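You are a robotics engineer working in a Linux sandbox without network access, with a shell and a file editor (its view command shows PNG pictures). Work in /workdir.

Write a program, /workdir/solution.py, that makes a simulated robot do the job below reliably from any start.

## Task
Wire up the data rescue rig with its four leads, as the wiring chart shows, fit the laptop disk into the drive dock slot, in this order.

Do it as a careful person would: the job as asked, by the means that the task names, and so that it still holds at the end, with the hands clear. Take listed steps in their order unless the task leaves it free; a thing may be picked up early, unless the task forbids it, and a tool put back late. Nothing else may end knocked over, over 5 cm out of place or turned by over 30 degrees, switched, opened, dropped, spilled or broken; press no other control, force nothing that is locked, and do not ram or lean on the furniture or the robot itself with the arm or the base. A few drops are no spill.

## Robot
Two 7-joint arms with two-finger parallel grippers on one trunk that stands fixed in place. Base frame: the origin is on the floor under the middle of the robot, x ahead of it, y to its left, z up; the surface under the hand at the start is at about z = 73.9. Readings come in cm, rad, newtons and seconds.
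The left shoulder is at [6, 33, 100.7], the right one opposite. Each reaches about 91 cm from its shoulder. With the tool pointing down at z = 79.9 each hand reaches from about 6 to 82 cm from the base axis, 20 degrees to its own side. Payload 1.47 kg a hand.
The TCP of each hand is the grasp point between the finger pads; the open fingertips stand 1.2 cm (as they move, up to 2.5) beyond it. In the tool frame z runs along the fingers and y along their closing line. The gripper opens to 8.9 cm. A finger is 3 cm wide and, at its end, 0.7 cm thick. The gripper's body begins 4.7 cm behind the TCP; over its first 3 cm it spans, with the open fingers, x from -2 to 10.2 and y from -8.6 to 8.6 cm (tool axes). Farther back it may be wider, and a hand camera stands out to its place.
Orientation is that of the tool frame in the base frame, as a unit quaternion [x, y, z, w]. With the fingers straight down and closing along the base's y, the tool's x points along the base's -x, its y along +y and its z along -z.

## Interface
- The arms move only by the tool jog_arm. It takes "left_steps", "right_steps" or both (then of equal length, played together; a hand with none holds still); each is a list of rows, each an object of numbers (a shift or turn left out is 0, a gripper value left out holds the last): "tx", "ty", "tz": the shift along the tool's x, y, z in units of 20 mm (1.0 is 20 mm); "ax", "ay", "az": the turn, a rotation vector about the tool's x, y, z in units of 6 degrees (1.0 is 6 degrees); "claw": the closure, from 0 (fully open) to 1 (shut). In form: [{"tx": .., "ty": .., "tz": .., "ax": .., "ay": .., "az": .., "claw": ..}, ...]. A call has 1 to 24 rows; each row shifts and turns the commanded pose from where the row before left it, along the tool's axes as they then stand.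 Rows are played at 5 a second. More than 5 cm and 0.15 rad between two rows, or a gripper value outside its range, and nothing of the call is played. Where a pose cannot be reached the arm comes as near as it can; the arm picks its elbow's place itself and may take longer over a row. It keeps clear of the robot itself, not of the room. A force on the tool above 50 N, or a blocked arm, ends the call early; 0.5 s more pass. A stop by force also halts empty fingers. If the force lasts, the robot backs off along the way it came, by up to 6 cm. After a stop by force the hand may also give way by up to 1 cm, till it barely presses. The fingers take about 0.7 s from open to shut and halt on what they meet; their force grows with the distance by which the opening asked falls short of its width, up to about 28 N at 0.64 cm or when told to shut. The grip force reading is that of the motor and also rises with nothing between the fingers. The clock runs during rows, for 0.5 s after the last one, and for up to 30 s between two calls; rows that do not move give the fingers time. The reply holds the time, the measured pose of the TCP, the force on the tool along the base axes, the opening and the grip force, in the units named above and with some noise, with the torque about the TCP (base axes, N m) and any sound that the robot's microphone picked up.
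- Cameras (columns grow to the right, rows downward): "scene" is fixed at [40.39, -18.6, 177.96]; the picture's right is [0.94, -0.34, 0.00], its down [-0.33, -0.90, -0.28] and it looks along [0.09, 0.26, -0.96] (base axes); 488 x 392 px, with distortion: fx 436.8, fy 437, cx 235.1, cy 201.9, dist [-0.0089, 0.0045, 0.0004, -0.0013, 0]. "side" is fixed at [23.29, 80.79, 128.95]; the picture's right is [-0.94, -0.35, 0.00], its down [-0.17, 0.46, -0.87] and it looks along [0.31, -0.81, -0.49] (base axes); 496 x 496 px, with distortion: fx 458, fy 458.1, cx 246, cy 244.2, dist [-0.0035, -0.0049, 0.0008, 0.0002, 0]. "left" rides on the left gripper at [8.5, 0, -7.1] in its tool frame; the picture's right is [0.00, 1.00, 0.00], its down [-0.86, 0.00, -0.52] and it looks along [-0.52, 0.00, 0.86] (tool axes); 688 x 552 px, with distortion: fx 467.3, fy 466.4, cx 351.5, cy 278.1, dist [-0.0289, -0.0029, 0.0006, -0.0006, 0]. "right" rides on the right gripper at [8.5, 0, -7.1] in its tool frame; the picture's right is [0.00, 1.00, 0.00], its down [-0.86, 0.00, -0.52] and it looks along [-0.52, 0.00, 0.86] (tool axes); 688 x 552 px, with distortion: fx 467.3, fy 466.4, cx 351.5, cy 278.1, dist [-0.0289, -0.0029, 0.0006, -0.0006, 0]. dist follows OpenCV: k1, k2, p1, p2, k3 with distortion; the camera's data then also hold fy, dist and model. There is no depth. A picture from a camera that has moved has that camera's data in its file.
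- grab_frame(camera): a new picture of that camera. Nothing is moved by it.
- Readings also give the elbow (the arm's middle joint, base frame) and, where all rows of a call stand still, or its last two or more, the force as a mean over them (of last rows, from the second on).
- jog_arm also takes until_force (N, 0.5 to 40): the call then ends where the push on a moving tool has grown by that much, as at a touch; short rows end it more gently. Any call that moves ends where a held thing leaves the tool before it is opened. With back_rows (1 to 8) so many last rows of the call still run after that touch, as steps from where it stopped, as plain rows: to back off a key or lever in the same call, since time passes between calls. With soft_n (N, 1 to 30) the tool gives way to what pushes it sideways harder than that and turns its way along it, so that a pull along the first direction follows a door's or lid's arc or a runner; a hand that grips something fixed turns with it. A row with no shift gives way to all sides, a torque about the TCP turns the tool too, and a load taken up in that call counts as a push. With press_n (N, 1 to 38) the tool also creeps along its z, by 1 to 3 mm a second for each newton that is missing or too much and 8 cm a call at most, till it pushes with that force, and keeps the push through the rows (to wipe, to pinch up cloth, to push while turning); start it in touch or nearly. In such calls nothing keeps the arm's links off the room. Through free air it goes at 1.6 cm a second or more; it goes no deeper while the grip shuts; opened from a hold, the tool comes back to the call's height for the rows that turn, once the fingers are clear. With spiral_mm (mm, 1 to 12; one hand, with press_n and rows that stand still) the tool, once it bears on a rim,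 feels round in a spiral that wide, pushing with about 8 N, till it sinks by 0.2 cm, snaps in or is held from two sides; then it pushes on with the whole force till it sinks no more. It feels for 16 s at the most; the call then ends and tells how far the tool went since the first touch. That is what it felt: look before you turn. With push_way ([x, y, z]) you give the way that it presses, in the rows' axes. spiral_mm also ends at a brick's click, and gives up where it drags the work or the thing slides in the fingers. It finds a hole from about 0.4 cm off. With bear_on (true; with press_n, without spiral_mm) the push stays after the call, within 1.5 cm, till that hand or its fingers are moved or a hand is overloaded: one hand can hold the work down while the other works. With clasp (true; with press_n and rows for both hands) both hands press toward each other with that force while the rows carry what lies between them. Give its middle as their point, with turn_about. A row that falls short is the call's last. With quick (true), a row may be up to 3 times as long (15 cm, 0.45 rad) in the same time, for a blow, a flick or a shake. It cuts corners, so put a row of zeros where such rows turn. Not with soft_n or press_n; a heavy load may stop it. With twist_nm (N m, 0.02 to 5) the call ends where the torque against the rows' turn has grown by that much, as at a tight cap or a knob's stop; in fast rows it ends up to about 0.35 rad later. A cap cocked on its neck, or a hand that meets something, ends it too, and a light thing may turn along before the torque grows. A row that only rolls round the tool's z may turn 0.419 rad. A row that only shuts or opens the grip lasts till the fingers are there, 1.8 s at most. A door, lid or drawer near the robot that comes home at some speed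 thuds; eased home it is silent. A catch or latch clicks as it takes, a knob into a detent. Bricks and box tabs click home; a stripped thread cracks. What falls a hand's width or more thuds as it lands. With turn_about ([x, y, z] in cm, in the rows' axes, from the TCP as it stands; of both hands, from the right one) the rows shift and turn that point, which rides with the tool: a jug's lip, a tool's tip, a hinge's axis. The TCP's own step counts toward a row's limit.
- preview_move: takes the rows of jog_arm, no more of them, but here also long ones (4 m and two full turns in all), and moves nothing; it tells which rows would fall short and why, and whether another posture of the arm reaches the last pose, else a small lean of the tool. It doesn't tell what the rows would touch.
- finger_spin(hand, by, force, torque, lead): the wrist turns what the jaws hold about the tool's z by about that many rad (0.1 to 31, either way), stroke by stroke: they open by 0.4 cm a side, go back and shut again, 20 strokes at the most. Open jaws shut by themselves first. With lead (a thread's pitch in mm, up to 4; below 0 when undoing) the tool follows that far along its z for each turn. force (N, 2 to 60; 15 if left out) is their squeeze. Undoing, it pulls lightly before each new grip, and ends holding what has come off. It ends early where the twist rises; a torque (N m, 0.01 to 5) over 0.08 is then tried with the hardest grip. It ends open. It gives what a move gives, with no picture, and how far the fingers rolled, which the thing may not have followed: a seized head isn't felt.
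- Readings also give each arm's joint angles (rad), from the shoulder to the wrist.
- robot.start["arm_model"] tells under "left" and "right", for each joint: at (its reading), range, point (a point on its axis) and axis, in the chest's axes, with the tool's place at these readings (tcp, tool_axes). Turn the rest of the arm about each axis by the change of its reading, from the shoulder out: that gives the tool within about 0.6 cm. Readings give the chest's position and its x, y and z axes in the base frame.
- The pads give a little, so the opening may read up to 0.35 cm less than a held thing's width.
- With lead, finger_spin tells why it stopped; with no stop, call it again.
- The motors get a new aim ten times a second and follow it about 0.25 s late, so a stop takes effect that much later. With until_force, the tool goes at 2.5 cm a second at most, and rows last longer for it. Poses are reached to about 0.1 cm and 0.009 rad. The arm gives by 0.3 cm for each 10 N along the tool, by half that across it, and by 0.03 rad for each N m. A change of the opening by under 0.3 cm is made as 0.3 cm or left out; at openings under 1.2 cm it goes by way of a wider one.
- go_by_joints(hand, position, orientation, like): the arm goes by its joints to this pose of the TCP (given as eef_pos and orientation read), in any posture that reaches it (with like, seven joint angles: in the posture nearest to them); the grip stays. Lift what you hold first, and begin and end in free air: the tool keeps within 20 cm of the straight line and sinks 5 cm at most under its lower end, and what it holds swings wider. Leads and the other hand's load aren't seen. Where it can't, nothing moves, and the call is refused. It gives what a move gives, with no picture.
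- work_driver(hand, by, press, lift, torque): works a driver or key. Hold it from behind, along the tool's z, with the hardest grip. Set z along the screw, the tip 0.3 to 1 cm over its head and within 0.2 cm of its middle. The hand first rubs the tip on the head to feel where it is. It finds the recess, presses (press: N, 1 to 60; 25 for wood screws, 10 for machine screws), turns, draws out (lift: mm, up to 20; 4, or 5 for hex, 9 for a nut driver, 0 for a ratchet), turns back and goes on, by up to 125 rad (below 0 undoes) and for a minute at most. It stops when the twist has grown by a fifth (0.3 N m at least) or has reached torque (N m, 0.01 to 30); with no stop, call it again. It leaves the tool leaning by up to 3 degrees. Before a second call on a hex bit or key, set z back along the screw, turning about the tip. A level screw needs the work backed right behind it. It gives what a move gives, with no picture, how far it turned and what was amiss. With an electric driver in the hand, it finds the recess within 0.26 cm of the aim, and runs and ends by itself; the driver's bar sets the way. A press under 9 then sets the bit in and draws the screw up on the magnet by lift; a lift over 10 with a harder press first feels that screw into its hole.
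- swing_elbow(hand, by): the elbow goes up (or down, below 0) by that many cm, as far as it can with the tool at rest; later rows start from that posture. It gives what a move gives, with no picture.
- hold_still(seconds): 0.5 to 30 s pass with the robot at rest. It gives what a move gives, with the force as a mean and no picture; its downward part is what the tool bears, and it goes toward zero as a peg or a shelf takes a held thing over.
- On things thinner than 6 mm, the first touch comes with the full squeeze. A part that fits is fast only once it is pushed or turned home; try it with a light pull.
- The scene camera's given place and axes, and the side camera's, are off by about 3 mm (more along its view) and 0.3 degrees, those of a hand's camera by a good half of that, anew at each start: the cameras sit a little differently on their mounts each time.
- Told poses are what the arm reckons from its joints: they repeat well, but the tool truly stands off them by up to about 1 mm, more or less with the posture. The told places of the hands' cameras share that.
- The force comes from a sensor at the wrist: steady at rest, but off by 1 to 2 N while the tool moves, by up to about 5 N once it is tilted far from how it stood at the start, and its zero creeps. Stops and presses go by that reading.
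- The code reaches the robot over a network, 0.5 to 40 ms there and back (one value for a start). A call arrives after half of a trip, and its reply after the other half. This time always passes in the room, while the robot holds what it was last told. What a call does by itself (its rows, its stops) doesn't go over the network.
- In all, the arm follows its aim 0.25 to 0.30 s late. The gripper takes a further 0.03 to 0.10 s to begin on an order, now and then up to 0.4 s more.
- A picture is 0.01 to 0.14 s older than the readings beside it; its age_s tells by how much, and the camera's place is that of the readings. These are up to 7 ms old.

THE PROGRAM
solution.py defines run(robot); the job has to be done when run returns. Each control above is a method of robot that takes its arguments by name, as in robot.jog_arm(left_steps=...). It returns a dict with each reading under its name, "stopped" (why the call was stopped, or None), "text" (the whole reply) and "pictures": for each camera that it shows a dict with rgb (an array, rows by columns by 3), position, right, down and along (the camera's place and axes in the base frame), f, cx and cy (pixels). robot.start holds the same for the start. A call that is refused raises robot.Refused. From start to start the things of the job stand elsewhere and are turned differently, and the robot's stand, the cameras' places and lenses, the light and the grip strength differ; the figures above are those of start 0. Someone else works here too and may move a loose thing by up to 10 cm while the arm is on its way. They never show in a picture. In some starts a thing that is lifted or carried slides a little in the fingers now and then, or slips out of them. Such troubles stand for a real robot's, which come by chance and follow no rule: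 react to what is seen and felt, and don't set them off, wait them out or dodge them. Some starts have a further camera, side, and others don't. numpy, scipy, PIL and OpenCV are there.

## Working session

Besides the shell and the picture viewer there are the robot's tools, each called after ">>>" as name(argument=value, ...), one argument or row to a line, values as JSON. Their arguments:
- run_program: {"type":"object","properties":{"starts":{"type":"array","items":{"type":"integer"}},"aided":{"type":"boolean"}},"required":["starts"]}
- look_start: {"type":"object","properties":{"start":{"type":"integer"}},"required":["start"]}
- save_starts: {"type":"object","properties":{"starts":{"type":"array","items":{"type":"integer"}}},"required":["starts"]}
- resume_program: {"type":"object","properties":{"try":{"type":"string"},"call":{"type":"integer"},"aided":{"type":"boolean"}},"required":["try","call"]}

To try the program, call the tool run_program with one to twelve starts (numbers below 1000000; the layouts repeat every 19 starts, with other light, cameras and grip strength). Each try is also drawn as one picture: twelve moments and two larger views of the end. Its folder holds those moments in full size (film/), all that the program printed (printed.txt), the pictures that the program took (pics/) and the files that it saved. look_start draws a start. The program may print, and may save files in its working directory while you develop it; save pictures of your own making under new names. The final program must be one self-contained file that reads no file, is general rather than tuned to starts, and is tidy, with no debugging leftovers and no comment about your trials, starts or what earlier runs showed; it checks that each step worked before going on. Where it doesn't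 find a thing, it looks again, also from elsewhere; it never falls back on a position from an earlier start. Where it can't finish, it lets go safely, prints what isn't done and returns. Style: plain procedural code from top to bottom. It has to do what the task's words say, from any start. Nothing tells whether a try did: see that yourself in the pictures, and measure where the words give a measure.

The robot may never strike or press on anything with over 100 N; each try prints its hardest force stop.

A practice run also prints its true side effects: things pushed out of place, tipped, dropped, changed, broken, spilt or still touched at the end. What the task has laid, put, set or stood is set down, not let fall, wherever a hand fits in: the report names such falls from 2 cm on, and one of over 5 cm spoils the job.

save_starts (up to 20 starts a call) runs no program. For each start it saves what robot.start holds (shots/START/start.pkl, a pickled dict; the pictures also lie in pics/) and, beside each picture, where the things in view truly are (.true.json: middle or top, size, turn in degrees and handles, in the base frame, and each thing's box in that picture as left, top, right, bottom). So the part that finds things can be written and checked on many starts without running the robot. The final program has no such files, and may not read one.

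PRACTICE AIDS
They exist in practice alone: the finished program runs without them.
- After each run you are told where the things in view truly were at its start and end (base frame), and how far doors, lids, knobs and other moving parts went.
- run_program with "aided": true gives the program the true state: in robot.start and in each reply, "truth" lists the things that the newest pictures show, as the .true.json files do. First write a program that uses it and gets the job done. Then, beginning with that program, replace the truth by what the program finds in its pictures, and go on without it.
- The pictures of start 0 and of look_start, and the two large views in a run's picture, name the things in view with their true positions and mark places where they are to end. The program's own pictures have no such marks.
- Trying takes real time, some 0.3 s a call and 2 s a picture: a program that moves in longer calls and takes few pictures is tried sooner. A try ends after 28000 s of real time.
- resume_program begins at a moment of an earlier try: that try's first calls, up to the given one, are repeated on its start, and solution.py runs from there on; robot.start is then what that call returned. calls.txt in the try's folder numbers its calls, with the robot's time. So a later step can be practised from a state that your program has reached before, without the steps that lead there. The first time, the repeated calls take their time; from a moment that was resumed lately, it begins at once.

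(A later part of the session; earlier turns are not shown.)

```bash
cd /workdir && ls && wc -l src/*.py && cat build.py && cat src/p7_disk.py
```

```text
ba.pkl
ba.py
build.py
debug.py
dev.py
drop.sh
e1.py
e2.py
e3.py
ed.py
kin.py
lib0.py
lib1.py
mock.py
mont.py
pics
planes.pkl
pr.sh
pv.py
resume.py
rp.py
runs
shots
show.py
sm.py
sol.py
sol_old.py
solution.py
src
src_011
src_012
src_013
src_020
src_026
start0
sweep.py
t1.py
t10.py
t11.py
t12.py
t13.py
t14.py
t15.py
t16.py
t17.py
t18.py
t19.py
t2.py
t20.py
t21.py
t22.py
t23.py
t24.py
t25.py
t3.py
t4.py
t5.py
t6.py
t7.py
t8.py
t9.py
t_arm.py
t_disk.py
t_disk2.py
t_lay.py
t_mount.py
t_mount2.py
t_plugs.py
t_print.py
v
x_disk.py
x_drop.py
x_drop.tpl
x_drops.py
x_resume.py
  198 src/p0_facts.py
  334 src/p1_vision.py
  214 src/p2_find.py
  346 src/p3_arms.py
  170 src/p4_survey.py
  243 src/p5_plan.py
  336 src/p6_leads.py
  194 src/p7_disk.py
 2035 total
import glob,sys,re
s=''.join(open(f).read() for f in sorted(glob.glob('/workdir/src/p*.py')))
open('/workdir/sol.py','w').write(s)
if 'final' in sys.argv: s=''.join(l for l in s.splitlines(True) if not l.rstrip().endswith('#D'))
for a in sys.argv[1:]:
    if a.endswith('.py'): s+=open(a).read()
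if 'final' not in sys.argv: s+=open('/workdir/debug.py').read()
if 'lib' not in sys.argv: open('/workdir/solution.py','w').write(s.rstrip()+'\n')
# ----------------------------------------------------------------------------------------
# The disk
# ----------------------------------------------------------------------------------------

def slot_pose():
    return job.devices["DRIVE DOCK"] @ frame(SLOT_FLOOR)


def regrip_seats():
    """Poses for the disk on the bare table between the leads' loops: standing, then lying."""
    lane = np.mean([lane_of(socket) for socket in (CHART["blue"][1], CHART["black"][0])])
    view = look_at(placed(job.rig, (-16, lane, 0)), yaw_of(job.rig), -10, 34)
    if not view:
        return
    things = np.vstack([solid_points(), lead_points(view, CHART)])
    spots = [job.rig @ frame(place) for place in corners((-20, -18), lane + np.arange(-5, 6), [0])]
    spot = max(spots, key=lambda one: np.linalg.norm((things - place_of(one))[:, :2], axis=1).min())
    for yaw in (90, -90, 120, -120):
        yield spot @ frame(yaw=yaw)
    for yaw in (180, 0, 150, -150):
        yield (spot @ frame((0, 0, DISK[0] / 2), yaw, 90)
               @ frame((0, 0, -DISK[2] / 2), 180 * (job.disk[2, 0] > 0)))


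def has_room(tool):
    """Whether the open hand points downward, clear of the solid things and of the table."""
    blocks = gripper_blocks(FULL_OPENING)
    wrist = (-6.0, 6.0), (-6.0, 6.0), (-20.0, -11.0)
    return (tool[2, 2] < -0.55 and placed(tool, corners(*blocks[-1]))[:, 2].min() > job.table + 2
            and gaps(tool, blocks + [wrist], solid_points()).min() > 0.3)


def edge_grip(tilt):
    """The tool's pose in the disk's frame with a finger at each edge and the camera on the label.

    A grip across the disk's face is shallow, to keep off whatever the disk lies on.
    """
    return tool_pose((-1.3 * (tilt > 20), 0, DISK[2] - 1.6), 0, tilt)


def disk_grips():
    """Grips from both sides of the disk, the steepest first."""
    grips = [frame(yaw=turn) @ edge_grip(tilt) for tilt in (20, 40, 55, 75, 95) for turn in (0, 180)]
    return sorted(grips, key=lambda grip: (job.disk @ grip)[2, 2])


def plan_disk():
    """The (hand, sign, grip, seat) that take the disk to the slot or, if it has fallen, nearer.

    A fallen disk is stood up for a new grip, or first laid where there is room to do so.
    """
    moves = ((grip, seat) for seat in regrip_seats() for grip in disk_grips())
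    for grip, seat in chain([(edge_grip(20), slot_pose())], moves):
        ends = [job.disk @ grip, seat @ grip]
        arm = all(map(has_room, ends)) and arm_for(ends + [shifted(end, 6 * UP) for end in ends])
        if arm:
            print("  disk plan", arm[1].name, arm[2], place_of(grip), grip[:3, 2], on_rig(place_of(seat)), round(yaw_of(seat)))  #D
            return arm[1], arm[2], grip, seat
    raise Trouble("no hand can get at the disk")


def held_disk(hand):
    """Note how the disk now sits in the fingers, which keep it square and central."""
    check_grip(hand)
    view, label = look(hand), frame((0, 0, 6))
    pose = view.tool @ hand.load.hold
    guesses = [pose @ label @ frame((depth, 0, 0), pitch=pitch) @ inverse(label)
               for depth in (0, -1, 1, 2) for pitch in (0, -12, 12)]
    seen, score = fit_disk(view, guesses, 3.0, [1, 0.3, 1, 0.05, 0.3, 0.05])
    print("  held disk", (difference(pose, seen) * [1, 1, 1, 57, 57, 57]), round(score, 2))  #D
    if score > 0.45:
        hand.load.hold = nudged(hand.load.hold, difference(pose, seen) * [1, 0, 1, 0, 1, 0])


def pick_disk(hand, sign, grip):
    """Take the disk by its edges, with the tool at that pose in the disk's frame."""
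    rise(hand)
    set_opening(hand, FULL_OPENING)
    fly(hand, job.disk @ grip @ frame((0, 0, -7)), sign)
    view, stands = look(hand), job.disk[2, 2] > 0.999
    pose, score = fit_disk(view, [job.disk], 2.0, UPRIGHT) if stands else lying_disk(view, [job.disk], 2.0)
    print("  disk again", difference(job.disk, pose) * [1, 1, 1, 57, 57, 57], round(score, 2))  #D
    if score < 0.55:
        raise Trouble("the disk is no longer where it was")
    job.disk = pose
    tool = shifted(pose @ grip, UP * max(0.1 - fingertip_height(pose @ grip, DISK[1]), 0))
    if any(jog(hand, tool @ frame((0, 0, -back)), step=0.5, until_force=5) for back in (4.5, 0)):
        raise Trouble("the hand met something above the disk")
    set_opening(hand, 0)
    print("  disk width", opening_of(hand), force_on(hand), round(fingertip_height(tool, DISK[1]), 2))  #D
    hand.load = SimpleNamespace(hold=inverse(tool) @ pose, width=DISK[1] - 0.3)
    held_disk(hand)


def seat_disk(hand, seat):
    """Carry the held disk over a seat, lower it until it rests there and let go of it."""
    load = hand.load
    over = shifted(seat, UP * (job.table + 9.7 - seat[2, 3]))
    lift = UP * ((over @ inverse(load.hold))[2, 3] - hand.aim[2, 3])
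    if lift[2] > 0 and jog(hand, shifted(hand.aim, lift), step=0.5, until_force=8):
        check_grip(hand)
        raise Trouble("the disk is caught")
    held_disk(hand)
    travel(hand, over @ inverse(load.hold), stray=0.5)
    for ahead, aside in ((0, 0), (-0.2, 0), (0.2, 0), (-0.4, 0), (0.4, 0), (0, 0.2), (0, -0.2)):
        held_disk(hand)
        home = seat @ frame((ahead, aside, 0)) @ inverse(load.hold)
        settle(hand, shifted(home, 3.8 * UP))
        for _ in push_in(hand, shifted(home, -0.5 * UP), -UP, 12):
            check_grip(hand)
        ease_off(hand)
        held_disk(hand)
        print("  disk down", placed(inverse(seat), place_of(tool_of(hand) @ load.hold)))  #D
        if (tool_of(hand) @ load.hold)[2, 3] < seat[2, 3] + 0.5:
            set_opening(hand, FULL_OPENING)
            let_go(hand)
            job.disk = seat
            return
        jog(hand, shifted(hand.aim, UP * (seat[2, 3] + 4.5 - (hand.aim @ load.hold)[2, 3])), step=1.0)
    raise Trouble("the disk did not go down all the way")


def disk_is_docked():
    slot = slot_pose()
    view = look_at(placed(slot, (0, 0, 6)), yaw_of(slot), 20, 22)
    if not view:
        return False
    pose, score = fit_print(view, disk_print(), slot, [0, 0.3, 1, 0, 0, 0])
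    print("  docked", difference(slot, pose)[:3], round(score, 2))  #D
    return score > 0.5 and distance(pose, slot) < 0.4


def move_disk(hand, sign, grip, seat):
    """Take the disk to a seat, or else back to where it was. Gives the place to look for it."""
    for goal in (seat, None):
        try:
            if goal is seat:
                pick_disk(hand, sign, grip)
            if hand.load and opening_of(hand) > hand.load.width:
                seat_disk(hand, job.disk if goal is None else goal)
        except Trouble as trouble:
            print("Note:", trouble)
    if not hand.load:
        return placed(job.disk, (0, 0, DISK[2] / 2))
    if opening_of(hand) >= EMPTY:
        put_down(hand)
    hand.load = None
    return place_of(hand.aim)


def dock_disk():
    """Fit the disk into the dock's slot, and see that it stands on the slot's floor."""
    for _ in range(10):
        last = move_disk(*plan_disk())
        if disk_is_docked():
            job.docked = True
            return
        find_disk_again(last)
        wire_up()
    raise Trouble("too many attempts at the disk failed")


# ----------------------------------------------------------------------------------------
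# The job
# ----------------------------------------------------------------------------------------

def run(robot):
    vars(job).update(robot=robot, reading=robot.start, table=74.0, devices={}, fitted={},
                     stand=None, disk=None, docked=False, views=[], shifts=Counter(),
                     balks=Counter(), misses=Counter(), failures=Counter())
    job.hands = {name: make_hand(name, robot.start) for name in ("right", "left")}
    try:
        for hand in job.hands.values():
            calibrate_camera(hand)
        start_views = [hand_view(job.hands[name], robot.start["pictures"][name])
                       for name in ("left", "right")]
        find_rig(start_views)
        find_disk(start_views[:1])
        wire_up()
        dock_disk()
    except (Trouble, robot.Refused) as trouble:
        print("Stopped:", trouble)
    for hand in job.hands.values():
        try:
            if hand.load and opening_of(hand) >= EMPTY:
                put_down(hand)
            park(hand)
        except (Trouble, robot.Refused) as trouble:
            print("Note:", trouble)
    for colour in CHART:
        for socket in open_sockets(colour):
            print("Not done: the %s lead is not in %s" % (colour, " ".join(socket)))
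    if not job.docked:
        print("Not done: the disk is not in the dock")
```

```bash
cd /workdir && cat src/p0_facts.py src/p1_vision.py
```

```text
"""Wire up the data rescue rig with its four leads, then fit the laptop disk into the dock.

Lengths are in cm, forces in N, and poses are 4 x 4 matrices in the base frame.
A device's frame lies on the table under the middle of its front, x pointing into it.
A plug's frame lies in the middle of its shoulder, x along the metal tip.
The disk's frame lies in the middle of its contact edge, z up, the label facing -x.
"""
from collections import Counter
from functools import lru_cache
from itertools import chain, product
from types import SimpleNamespace

import cv2
import numpy as np
from PIL import Image, ImageDraw, ImageFont
from scipy.ndimage import map_coordinates
from scipy.spatial.transform import Rotation

# ----------------------------------------------------------------------------------------
# The things of the job
# ----------------------------------------------------------------------------------------

# The wiring chart: each lead and the two sockets that it joins.
CHART = {
    "red": (("POWER UNIT", "12 V OUT"), ("DRIVE DOCK", "12 V IN")),
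    "blue": (("DRIVE DOCK", "DATA"), ("RESCUE COMPUTER", "SOURCE")),
    "yellow": (("RESCUE COMPUTER", "NETWORK"), ("BACKUP SERVER", "NETWORK")),
    "black": (("RESCUE COMPUTER", "VIDEO"), ("SMALL MONITOR", "VIDEO")),
}

# A plug's body (width, thickness), the length of its tip, and its socket's rim (width, height).
PLUGS = {
    "red": SimpleNamespace(width=1.2, thick=1.2, tip=1.0, rim=(0.72, 0.72)),
    "blue": SimpleNamespace(width=1.7, thick=1.0, tip=0.9, rim=(1.41, 0.66)),
    "yellow": SimpleNamespace(width=1.6, thick=1.4, tip=1.3, rim=(1.38, 1.01)),
    "black": SimpleNamespace(width=2.1, thick=1.1, tip=0.9, rim=(1.61, 0.66)),
}
BODY_LENGTH = 3.0
RELIEF_LENGTH = 1.0
SOCKET_HEIGHT = 4.5

# For a device: how far to the right of the dock to look for it first, its case (depth, width,
# height) and the size of its printed name. For each of its sockets: its place to the right of
# the middle, its kind of plug and the size of its printed label.
DEVICES = {
    "POWER UNIT": SimpleNamespace(right=-14, case=(10.5, 9.8, 7.5), name=(7.86, 0.84), sockets={
        "12 V OUT": (0.0, "red", (4.22, 0.67))}),
    "DRIVE DOCK": SimpleNamespace(right=0, case=(8.5, 11.8, 7.5), name=(7.68, 0.84), sockets={
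        "12 V IN": (-2.8, "red", (3.18, 0.67)),
        "DATA": (2.8, "blue", (2.52, 0.67))}),
    "RESCUE COMPUTER": SimpleNamespace(right=21, case=(14.5, 21.6, 8.1), name=(12.46, 0.84), sockets={
        "SOURCE": (-7.8, "blue", (4.04, 0.67)),
        "KEYBOARD": (-2.6, "blue", (4.44, 0.56)),
        "VIDEO": (2.6, "black", (2.96, 0.67)),
        "NETWORK": (7.8, "yellow", (4.42, 0.62))}),
    "BACKUP SERVER": SimpleNamespace(right=40, case=(15.0, 9.8, 10.2), name=(8.12, 0.68), sockets={
        "NETWORK": (0.0, "yellow", (4.42, 0.62))}),
    "SMALL MONITOR": SimpleNamespace(right=55, case=(10.5, 12.8, 7.5), name=(10.44, 0.84), sockets={
        "VIDEO": (0.0, "black", (2.96, 0.67))}),
}
NAME_HEIGHT = 1.36
LABEL_HEIGHT = 6.27

# Boxes (x, y and z ranges) round the monitor's screen, in the monitor's frame, and round the
# label feeder at the other end of the row, in the dock's.
SCREEN = ((7.0, 10.0), (-16.5, 6.5), (7.0, 23.5))
FEEDER = ((-18.0, -4.0), (39.5, 49.5), (0.0, 8.0))

# The disk (thickness, width, height), its label's words (text, right, up, size), the size of
# its contacts' frame, and the floor of the dock's slot in the dock's frame.
DISK = (0.95, 7.0, 10.0)
DISK_LABEL = (("Skerrytek", 0.05, 8.14, (4.48, 0.9)),
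              ("500", -1.11, 6.88, (2.09, 0.96)), ("GB", 1.24, 6.89, (1.77, 0.96)),
              ("Ticket", -0.87, 5.65, (3.27, 0.97)), ("44", 1.79, 5.61, (1.35, 0.9)),
              ("Copy", -1.43, 4.39, (2.02, 0.82)), ("all", 0.27, 4.48, (0.87, 0.66)),
              ("files", 1.7, 4.49, (1.53, 0.69)))
CONTACTS = (4.3, 0.4)
DISK_BOX = ((-0.5, 0.5), (-3.5, 3.5), (0.0, 10.0))
STAND = (((-3.0, 3.0), (-4.8, 4.8), (-0.7, -0.2)), ((-1.6, 1.6), (-4.5, 4.5), (-0.7, 2.1)))
SLOT_FLOOR = (5.32, 0.0, 4.4)

FULL_OPENING = 8.9
EMPTY = 0.1
UP = np.array([0.0, 0.0, 1.0])

# What is known of the robot and the room; run() fills it in.
job = SimpleNamespace()


class Trouble(Exception):
    """A step did not work out."""


# ----------------------------------------------------------------------------------------
# Geometry
# ----------------------------------------------------------------------------------------

def turn_matrix(vector):
    return cv2.Rodrigues(np.asarray(vector, float))[0]


def turn_vector(matrix):
    return Rotation.from_matrix(matrix[:3, :3]).as_rotvec()


def frame(place=(0, 0, 0), yaw=0.0, pitch=0.0, roll=0.0):
    """The pose at a place, turned by yaw, pitch and roll in degrees."""
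    pose = np.eye(4)
    pose[:3, :3] = Rotation.from_euler("ZYX", [yaw, pitch, roll], degrees=True).as_matrix()
    pose[:3, 3] = place
    return pose


def inverse(pose):
    return np.linalg.inv(pose)


def place_of(pose):
    return pose[:3, 3].copy()


def yaw_of(pose):
    return np.degrees(np.arctan2(pose[1, 0], pose[0, 0]))


def wrapped(degrees):
    return (degrees + 180) % 360 - 180


def shifted(pose, by):
    """The pose moved by a vector of the base frame."""
    pose = pose.copy()
    pose[:3, 3] += by
    return pose


def nudged(pose, change):
    """The pose moved by a shift and a turn vector in its own axes."""
    step = np.eye(4)
    step[:3, 3] = change[:3]
    step[:3, :3] = turn_matrix(change[3:])
    return pose @ step


def difference(pose, other):
    """The change that nudges one pose into the other."""
    step = inverse(pose) @ other
    return np.r_[step[:3, 3], turn_vector(step)]


def distance(pose, other):
    return np.linalg.norm(pose[:3, 3] - other[:3, 3])


def poses_between(start, end, step):
    """Evenly spaced poses on the straight way from one pose to another, without the first."""
    change = difference(start, end)
    count = int(np.linalg.norm(change * [1, 1, 1, 5, 5, 5]) / step) + 1
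    return [nudged(start, change * (index + 1) / count) for index in range(count)]


def placed(pose, points):
    return np.asarray(points, float) @ pose[:3, :3].T + pose[:3, 3]


def corners(xs, ys, zs):
    return np.array([(x, y, z) for x in xs for y in ys for z in zs], float)


def improve(change, residuals, slack, outlier=np.inf):
    """One robust Gauss-Newton step on a pose change whose parts have the spreads slack."""
    slack = np.asarray(slack, float)
    free = np.flatnonzero(slack)
    now = residuals(change)
    steps = np.diag([0.02] * 3 + [0.004] * 3)[free]
    slopes = np.array([(residuals(change + step) - now) / step.sum() for step in steps])
    weighted = slopes / (1 + (now / outlier) ** 2)
    change = change.copy()
    change[free] -= np.linalg.solve(weighted @ slopes.T + np.diag(slack[free] ** -2.0),
                                    weighted @ now + change[free] / slack[free] ** 2)
    return change


def finger_reach(opening):
    """How far the fingertips stand beyond the TCP; the fingers swing on links of 5.5 cm."""
    return np.sqrt(5.5 ** 2 - (opening / 2 - 0.9) ** 2) - 3.02


def finger_blocks(opening):
    """Boxes (x, y and z ranges in the tool frame) round both fingers and their links."""
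    end, inner = finger_reach(opening), opening / 2
    return [((-half, half), (side * inner, side * (inner + thick)), (end - far, end - near))
            for half, thick, near, far in ((1.6, 0.65, 0.0, 2.0), (0.8, 1.3, 0.45, 3.8),
                                           (1.7, 0.8, 1.6, 3.8), (1.9, 2.9, 3.6, 6.0),
                                           (1.9, 4.4, 5.0, 9.0))
            for side in (-1, 1)]


# ----------------------------------------------------------------------------------------
# Pictures
# ----------------------------------------------------------------------------------------

def make_view(picture, mount=None):
    """An undistorted picture with its camera; mount corrects the camera's told pose."""
    lens = np.array([[picture["f"], 0, picture["cx"]],
                     [0, picture.get("fy", picture["f"]), picture["cy"]], [0, 0, 1]])
    rgb = np.asarray(picture["rgb"], np.float32)
    maps = cv2.initUndistortRectifyMap(lens, np.asarray(picture.get("dist", np.zeros(5)), float),
                                       None, lens, rgb.shape[1::-1], cv2.CV_32FC1)
    rgb = cv2.remap(rgb, *maps, cv2.INTER_CUBIC, borderMode=cv2.BORDER_REPLICATE).clip(0)
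    pose = np.eye(4)
    pose[:3] = np.transpose([picture[key] for key in ("right", "down", "along", "position")])
    some = rgb[::4, ::4].reshape(-1, 3)
    plain = some[some.min(1) > 0.6 * some.max(1)]
    rgb /= np.median(plain[plain.sum(1) >= np.percentile(plain.sum(1), 60)], axis=0)
    return SimpleNamespace(rgb=rgb, grey=rgb.mean(2), lens=lens,
                           pose=pose if mount is None else pose @ mount,
                           open=np.ones(rgb.shape[:2], np.uint8))


def project(view, points):
    seen = placed(inverse(view.pose), points) @ view.lens.T
    return seen[..., :2] / np.maximum(seen[..., 2:], 0.5)


def blank_out(view, mask, points, rim=3):
    """Clear the part of a mask that the convex solid with these corners covers."""
    depth = placed(inverse(view.pose), points)[:, 2] - 1
    before, behind = np.flatnonzero(depth > 0), np.flatnonzero(depth <= 0)
    cuts = [(points[one] * depth[other] - points[other] * depth[one]) / (depth[other] - depth[one])
            for one in before for other in behind]
    if len(before):
        pixels = project(view, list(points[before]) + cuts)
        hull = cv2.convexHull(np.round(pixels).astype(np.int32))
        cv2.fillConvexPoly(mask, hull, 0)
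        cv2.polylines(mask, [hull], True, 0, 2 * rim)


def flatten(view, layer, origin, across, down, shape):
    """Resample a layer of a view onto a plane whose pixel steps are across and down."""
    plane = np.transpose([np.r_[across, 0], np.r_[down, 0], np.r_[origin, 1]])
    warp = view.lens @ (inverse(view.pose) @ plane)[:3]
    flat = cv2.warpPerspective(layer, warp, shape[::-1],
                               flags=cv2.INTER_LINEAR | cv2.WARP_INVERSE_MAP)
    rows, columns = np.ogrid[:shape[0], :shape[1]]
    flat[warp[2, 0] * columns + warp[2, 1] * rows + warp[2, 2] < 1] = 0
    return flat


def blur(layer, width):
    return cv2.GaussianBlur(layer, (0, 0), width)


def disc(width):
    size = int(width) | 1
    return cv2.getStructuringElement(cv2.MORPH_ELLIPSE, (size, size))


# ----------------------------------------------------------------------------------------
# Finding things by their print
# ----------------------------------------------------------------------------------------

PRINT_STEP = 0.05

# How far a fit may shift and turn a thing that stands upright, and one that may lie anyhow.
UPRIGHT = (2, 2, 2, 0, 0, 0.3)
ANYHOW = (2, 2, 2, 0.3, 0.3, 0.3)


@lru_cache(None)
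def lettering(text):
    """A line of text as white on black, cut to its ink."""
    font = ImageFont.load_default(96)
    sheet = Image.new("L", (110 * len(text), 160))
    ImageDraw.Draw(sheet).text((10, 10), text, fill=255, font=font, stroke_width=2)
    return np.asarray(sheet.crop(sheet.getbbox()), np.float32) / 255


def draw_print(width, bottom, top, lines, sockets=(), depth=0.0):
    """The expected look of a face: lines (text, right, up, size, ink), sockets (right, kind, hole)."""
    fine = PRINT_STEP / 5
    shape = round((top - bottom) / PRINT_STEP), round(width / PRINT_STEP)
    sheet = np.zeros((5 * shape[0], 5 * shape[1]), np.float32)
    for text, right, up, size, ink in lines:
        word = cv2.resize(lettering(text), (round(size[0] / fine), round(size[1] / fine)))
        row = round((top - up) / fine - word.shape[0] / 2)
        column = round((right + width / 2) / fine - word.shape[1] / 2)
        sheet[row:row + word.shape[0], column:column + word.shape[1]] += ink * word
    ups, rights = np.mgrid[:sheet.shape[0], :sheet.shape[1]] * fine + fine / 2
    for right, kind, hole in sockets:
        sideways, upward = np.abs(rights - width / 2 - right), np.abs(top - ups - SOCKET_HEIGHT)
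        wide, high = PLUGS[kind].rim
        outside = (np.hypot(sideways, upward) - wide / 2 if kind == "red"
                   else np.maximum(sideways - wide / 2, upward - high / 2))
        sheet[outside < 0.03] = hole + 1
        sheet[outside < -0.03] = hole
    return SimpleNamespace(sheet=cv2.resize(sheet, shape[::-1], interpolation=cv2.INTER_AREA),
                           corner=(depth, (width - PRINT_STEP) / 2, top - PRINT_STEP / 2))


@lru_cache(None)
def device_print(name):
    device = DEVICES[name]
    ink = -1 if name == "POWER UNIT" else 1
    hole = {"POWER UNIT": -1.0, "BACKUP SERVER": -0.75}.get(name, -0.15)
    lines = [(name, 0, NAME_HEIGHT, device.name, ink)]
    lines += [(text, right, LABEL_HEIGHT, size, ink)
              for text, (right, _, size) in device.sockets.items()]
    return draw_print(device.case[1] - 0.6, 0.5, 7.0, lines,
                      [(right, kind, hole) for right, kind, _ in device.sockets.values()])


def socket_print(socket):
    """The part of a device's print right round one socket (device, label)."""
    name, label = socket
    whole = device_print(name)
    depth, left, top = whole.corner
    row = round((top - SOCKET_HEIGHT - 1.0) / PRINT_STEP)
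    column = round((left + DEVICES[name].sockets[label][0] - 1.4) / PRINT_STEP)
    return SimpleNamespace(sheet=whole.sheet[row:row + 40, column:column + 56],
                           corner=(depth, left - column * PRINT_STEP, top - row * PRINT_STEP))


@lru_cache(None)
def disk_print():
    return draw_print(5.6, 3.7, 8.8, [(*word, -1) for word in DISK_LABEL], depth=-DISK[0] / 2)


@lru_cache(None)
def rim_print():
    """The edges that the disk's plain side shows: its outline and the frame of its contacts."""
    pattern = draw_print(DISK[1] + 2, -1, DISK[2] + 1, (), depth=-DISK[0] / 2)
    for wide, high in (np.array(DISK[1:]) - 0.06, CONTACTS):
        ends = (np.array(pattern.corner[1:]) - [(wide / 2, high), (-wide / 2, 0.03)]) / PRINT_STEP
        cv2.rectangle(pattern.sheet, *ends.round().astype(int).tolist(), 1.0, 3)
    return pattern


def edges_of(view):
    """A view of the edges in a view, whichever of their sides is the brighter."""
    slope = np.hypot(*np.gradient(np.log(blur(view.grey, 1.2) + 0.1)))
    return SimpleNamespace(**{**vars(view), "grey": blur(slope / (slope + 0.03), 1.0)})


def face_picture(view, layer, pose, pattern, border=0, coarse=1):
    """A layer of a view, flattened onto a printed face and a border of so many pixels."""
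    across, down = -pose[:3, 1] * PRINT_STEP, -pose[:3, 2] * PRINT_STEP
    origin = placed(pose, pattern.corner) + (across + down) * ((coarse - 1) / 2 - border * coarse)
    shape = tuple(side // coarse + 2 * border for side in pattern.sheet.shape)
    return flatten(view, layer, origin, across * coarse, down * coarse, shape)


def detail(layer, seen, width):
    """The strokes of about that width in the seen part of a layer, at even contrast."""
    def smooth(values, by):
        return blur(values * seen, by) / (blur(seen, by) + 1e-3)
    strokes = (smooth(layer, width) - smooth(layer, 2.5 * width)) * seen
    power = smooth(strokes ** 2, 4 * width)
    return strokes / np.sqrt(power + 0.3 * (power * seen).sum() / (seen.sum() + 1) + 1e-9)


def search_print(view, pattern, guesses, reach, coarse=2):
    """The best match of a print within reach of any guessed pose, along that pose's face."""
    rows, columns = (side // coarse for side in pattern.sheet.shape)
    sheet = cv2.resize(pattern.sheet, (columns, rows), interpolation=cv2.INTER_AREA)
    wanted = detail(sheet, np.ones_like(sheet), 1.3)
    border = round(reach / PRINT_STEP / coarse)
    best = -1.0, guesses[0]
    for pose in guesses:
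        seen = (face_picture(view, view.open * 255, pose, pattern, border, coarse) == 255)
        found = detail(face_picture(view, view.grey, pose, pattern, border, coarse),
                       seen.astype(np.float32), 1.3)
        power = cv2.matchTemplate(found ** 2, np.ones_like(wanted), cv2.TM_CCORR)
        full = (wanted ** 2).sum()
        match = cv2.matchTemplate(found, wanted, cv2.TM_CCORR) / np.sqrt(
            full * np.maximum(power, 0.3 * full))
        _, score, _, (column, row) = cv2.minMaxLoc(match)
        if score > best[0]:
            offset = np.array([0, border - column, border - row]) * PRINT_STEP * coarse
            best = score, pose @ frame(offset)
    return best


def fit_print(view, pattern, guess, slack, widths=(3.0, 1.5)):
    """The pose at which a print matches a view best, and how well it does (0 to 1)."""
    change, score = np.zeros(6), 0.0
    for width in widths:
        seen = face_picture(view, view.open * 255, nudged(guess, change), pattern) == 255
        seen = cv2.erode(seen.astype(np.float32), disc(5))
        model = detail(pattern.sheet, seen, width).ravel()
        if model @ model < 100:
            return guess, 0.0

        def residuals(trial):
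            face = face_picture(view, view.grey, nudged(guess, trial), pattern)
            found = detail(face, seen, width).ravel()
            return (found * np.linalg.norm(model) / (np.linalg.norm(found) + 1e-9) - model) / 5

        for _ in range(12):
            before, change = change, improve(change, residuals, slack)
            if np.abs((change - before) * [1, 1, 1, 5, 5, 5]).max() < 0.003:
                break
        score = 1 - 12.5 * (residuals(change) ** 2).sum() / (model @ model)
    return nudged(guess, change), score


def fit_disk(view, guesses, reach, slack):
    """The disk's pose near one of the guesses, and how well its label or its plain side matches."""
    pattern, flip, coarse, widths = disk_print(), frame(), 2 + (reach > 5), (3.0, 1.5)
    if difference(guesses[0], view.pose)[0] > 0:
        pattern, flip, coarse, widths = rim_print(), frame(yaw=180), 5, (7.0, 4.0, 2.0)
        view = edges_of(view)
    pose = search_print(view, pattern, [guess @ flip for guess in guesses], reach, coarse)[1]
    pose, score = fit_print(view, pattern, pose, slack, widths)
    return pose @ flip, score


# ----------------------------------------------------------------------------------------
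# Finding things by their outline
# ----------------------------------------------------------------------------------------

def outline(view, pose, parts, covers):
    """Points (own frame) along the outline of convex parts, with outward picture normals."""
    solids = list(parts) + list(covers)
    pixels = [project(view, placed(pose, solid)).astype(np.float32) for solid in solids]
    rings = [cv2.convexHull(some, returnPoints=False).ravel() for some in pixels]
    points, normals = [], []
    for index, part in enumerate(parts):
        ring = np.r_[rings[index], rings[index][0]]
        sides = np.diff(pixels[index][ring], axis=0)
        lengths = np.linalg.norm(sides, axis=1) + 1e-6
        run = np.r_[0, np.cumsum(lengths)]
        stops = np.arange(0, run[-1], max(2.5, run[-1] / 200))
        side = np.searchsorted(run, stops, "right") - 1
        spots = np.transpose([np.interp(stops, run, axis) for axis in part[ring].T])
        bare = np.ones(len(spots), bool)
        for other in set(range(len(solids))) - {index}:
            hull = pixels[other][rings[other]]
            bare &= [cv2.pointPolygonTest(hull, tuple(pixel), True) < -1.5
                     for pixel in project(view, placed(pose, spots))]
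        points.append(spots[bare])
        normals.append((sides[side, ::-1] * [1, -1] / lengths[side, None])[bare])
    return np.vstack(points), np.vstack(normals)


def search_outline(sight, parts, covers, guess):
    """Slide and turn a guessed pose in its own plane until its outline lies on the best edges."""
    view, layer, mask = sight
    points, normals = (some[::2] for some in outline(view, guess, parts, covers))
    width = 0.06 * view.lens[0, 0] / distance(view.pose, guess)
    slopes = np.gradient(blur(layer, width))[::-1]
    shifts, middle = corners(np.arange(-12, 13), np.arange(-8, 9), [0]) / 10, parts[0].mean(0)
    best = 0.0, guess
    for yaw in range(-16, 17, 4):
        pose = guess @ frame(middle, yaw) @ frame(-middle)
        pixels = project(view, placed(pose, points + shifts[:, None])).T[::-1]
        fall = -sum(map_coordinates(slope, pixels, order=0) * normal[:, None]
                    for slope, normal in zip(slopes, normals.T))
        seen = map_coordinates(mask, pixels, order=0) > 0
        strength = np.where(seen, np.sqrt(fall.clip(0) * width), 0.2).mean(0)
        if strength.max() > best[0]:
            best = strength.max(), pose @ frame(shifts[strength.argmax()])
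    return best[1]


def nearest_edges(layer, pixels, normals, reach):
    """Along each normal: the offset of the strongest near fall of the layer, and its steepness."""
    offsets = np.arange(-reach - 1, reach + 1.1, 0.5)
    line = pixels[:, None] + offsets[:, None] * normals[:, None]
    values = map_coordinates(layer, (line[..., 1], line[..., 0]), order=1, mode="nearest")
    fall = (values[:, :-4] - values[:, 4:]) / 2
    offsets = offsets[2:-2]
    peaks = (fall[:, 1:-1] >= fall[:, :-2]) & (fall[:, 1:-1] >= fall[:, 2:])
    merit = fall[:, 1:-1] * peaks * np.exp(-(offsets[1:-1] / reach) ** 2)
    best, rows = merit.argmax(1) + 1, np.arange(len(pixels))
    before, top, after = (fall[rows, best + shift] for shift in (-1, 0, 1))
    fine = 0.25 * (before - after) / np.minimum(before - 2 * top + after, -1e-6)
    return offsets[best] + fine.clip(-0.25, 0.25), top * (merit.max(1) > 0)


def fit_outline(sight, parts, covers, guess, slack, reaches=(9, 6, 4, 3), faint=0.012):
    """Fit a solid's pose to a sight (view, layer, mask), in whose layer the solid is bright.

    Gives the pose, and the share of its visible outline that lies on an edge.
    """
    view, layer, mask = sight
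    change, share = np.zeros(6), 0.0
    for reach in reaches:
        pose = nudged(guess, change)
        points, normals = outline(view, pose, parts, covers)
        pixels = project(view, placed(pose, points))
        seen = map_coordinates(mask, pixels.T[::-1], order=0) > 0
        offsets, steep = nearest_edges(layer, pixels, normals, reach)
        good = seen & (steep > faint)
        if good.sum() < 12:
            return guess, 0.0

        def residuals(trial):
            moved = project(view, placed(nudged(guess, trial), points)) - pixels
            return ((moved * normals).sum(1) - offsets)[good] / 2

        for _ in range(3):
            change = improve(change, residuals, slack, outlier=reach / 7)
        share = (np.abs(residuals(change)) < 0.75).sum() / max(seen.sum(), 30)
    return nudged(guess, change), share


def finger_plates(opening):
    """The rubber pad and the plate of both fingers, with round corners, in the tool frame."""
    arc = np.linspace(0, np.pi / 2, 7)
    plates = []
    for half, short, faces in ((1.5, 0.1, (0.0, 0.2)), (1.6, 0.0, (0.15, 0.64))):
        end = finger_reach(opening) - short
        edge = [(sign * (half - 0.4 + 0.4 * np.cos(angle)), end - 0.4 + 0.4 * np.sin(angle))
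                for angle in arc for sign in (-1, 1)] + [(-half, end - 3.6), (half, end - 3.6)]
        plates += [np.array([(x, side * (opening / 2 + out), z) for x, z in edge for out in faces])
                   for side in (-1, 1)]
    return plates


def camera_mount(view, tool, opening):
    """The correction of a hand camera's told pose that puts the fingertips where it sees them."""
    covers = [corners(*block) for block in finger_blocks(opening)[4:]]
    to_camera = inverse(view.pose) @ tool
    plates, covers = ([placed(to_camera, solid) for solid in solids]
                      for solids in (finger_plates(opening), covers))
    pose, share = fit_outline((view, blur(-view.grey, 0.8), np.ones_like(view.open)), plates,
                              covers, view.pose, [0.3, 0.3, 0.4, 0.002, 0.002, 0.005],
                              reaches=(22, 14, 8, 5, 3, 3), faint=0.04)
    return inverse(pose) @ view.pose, share
```

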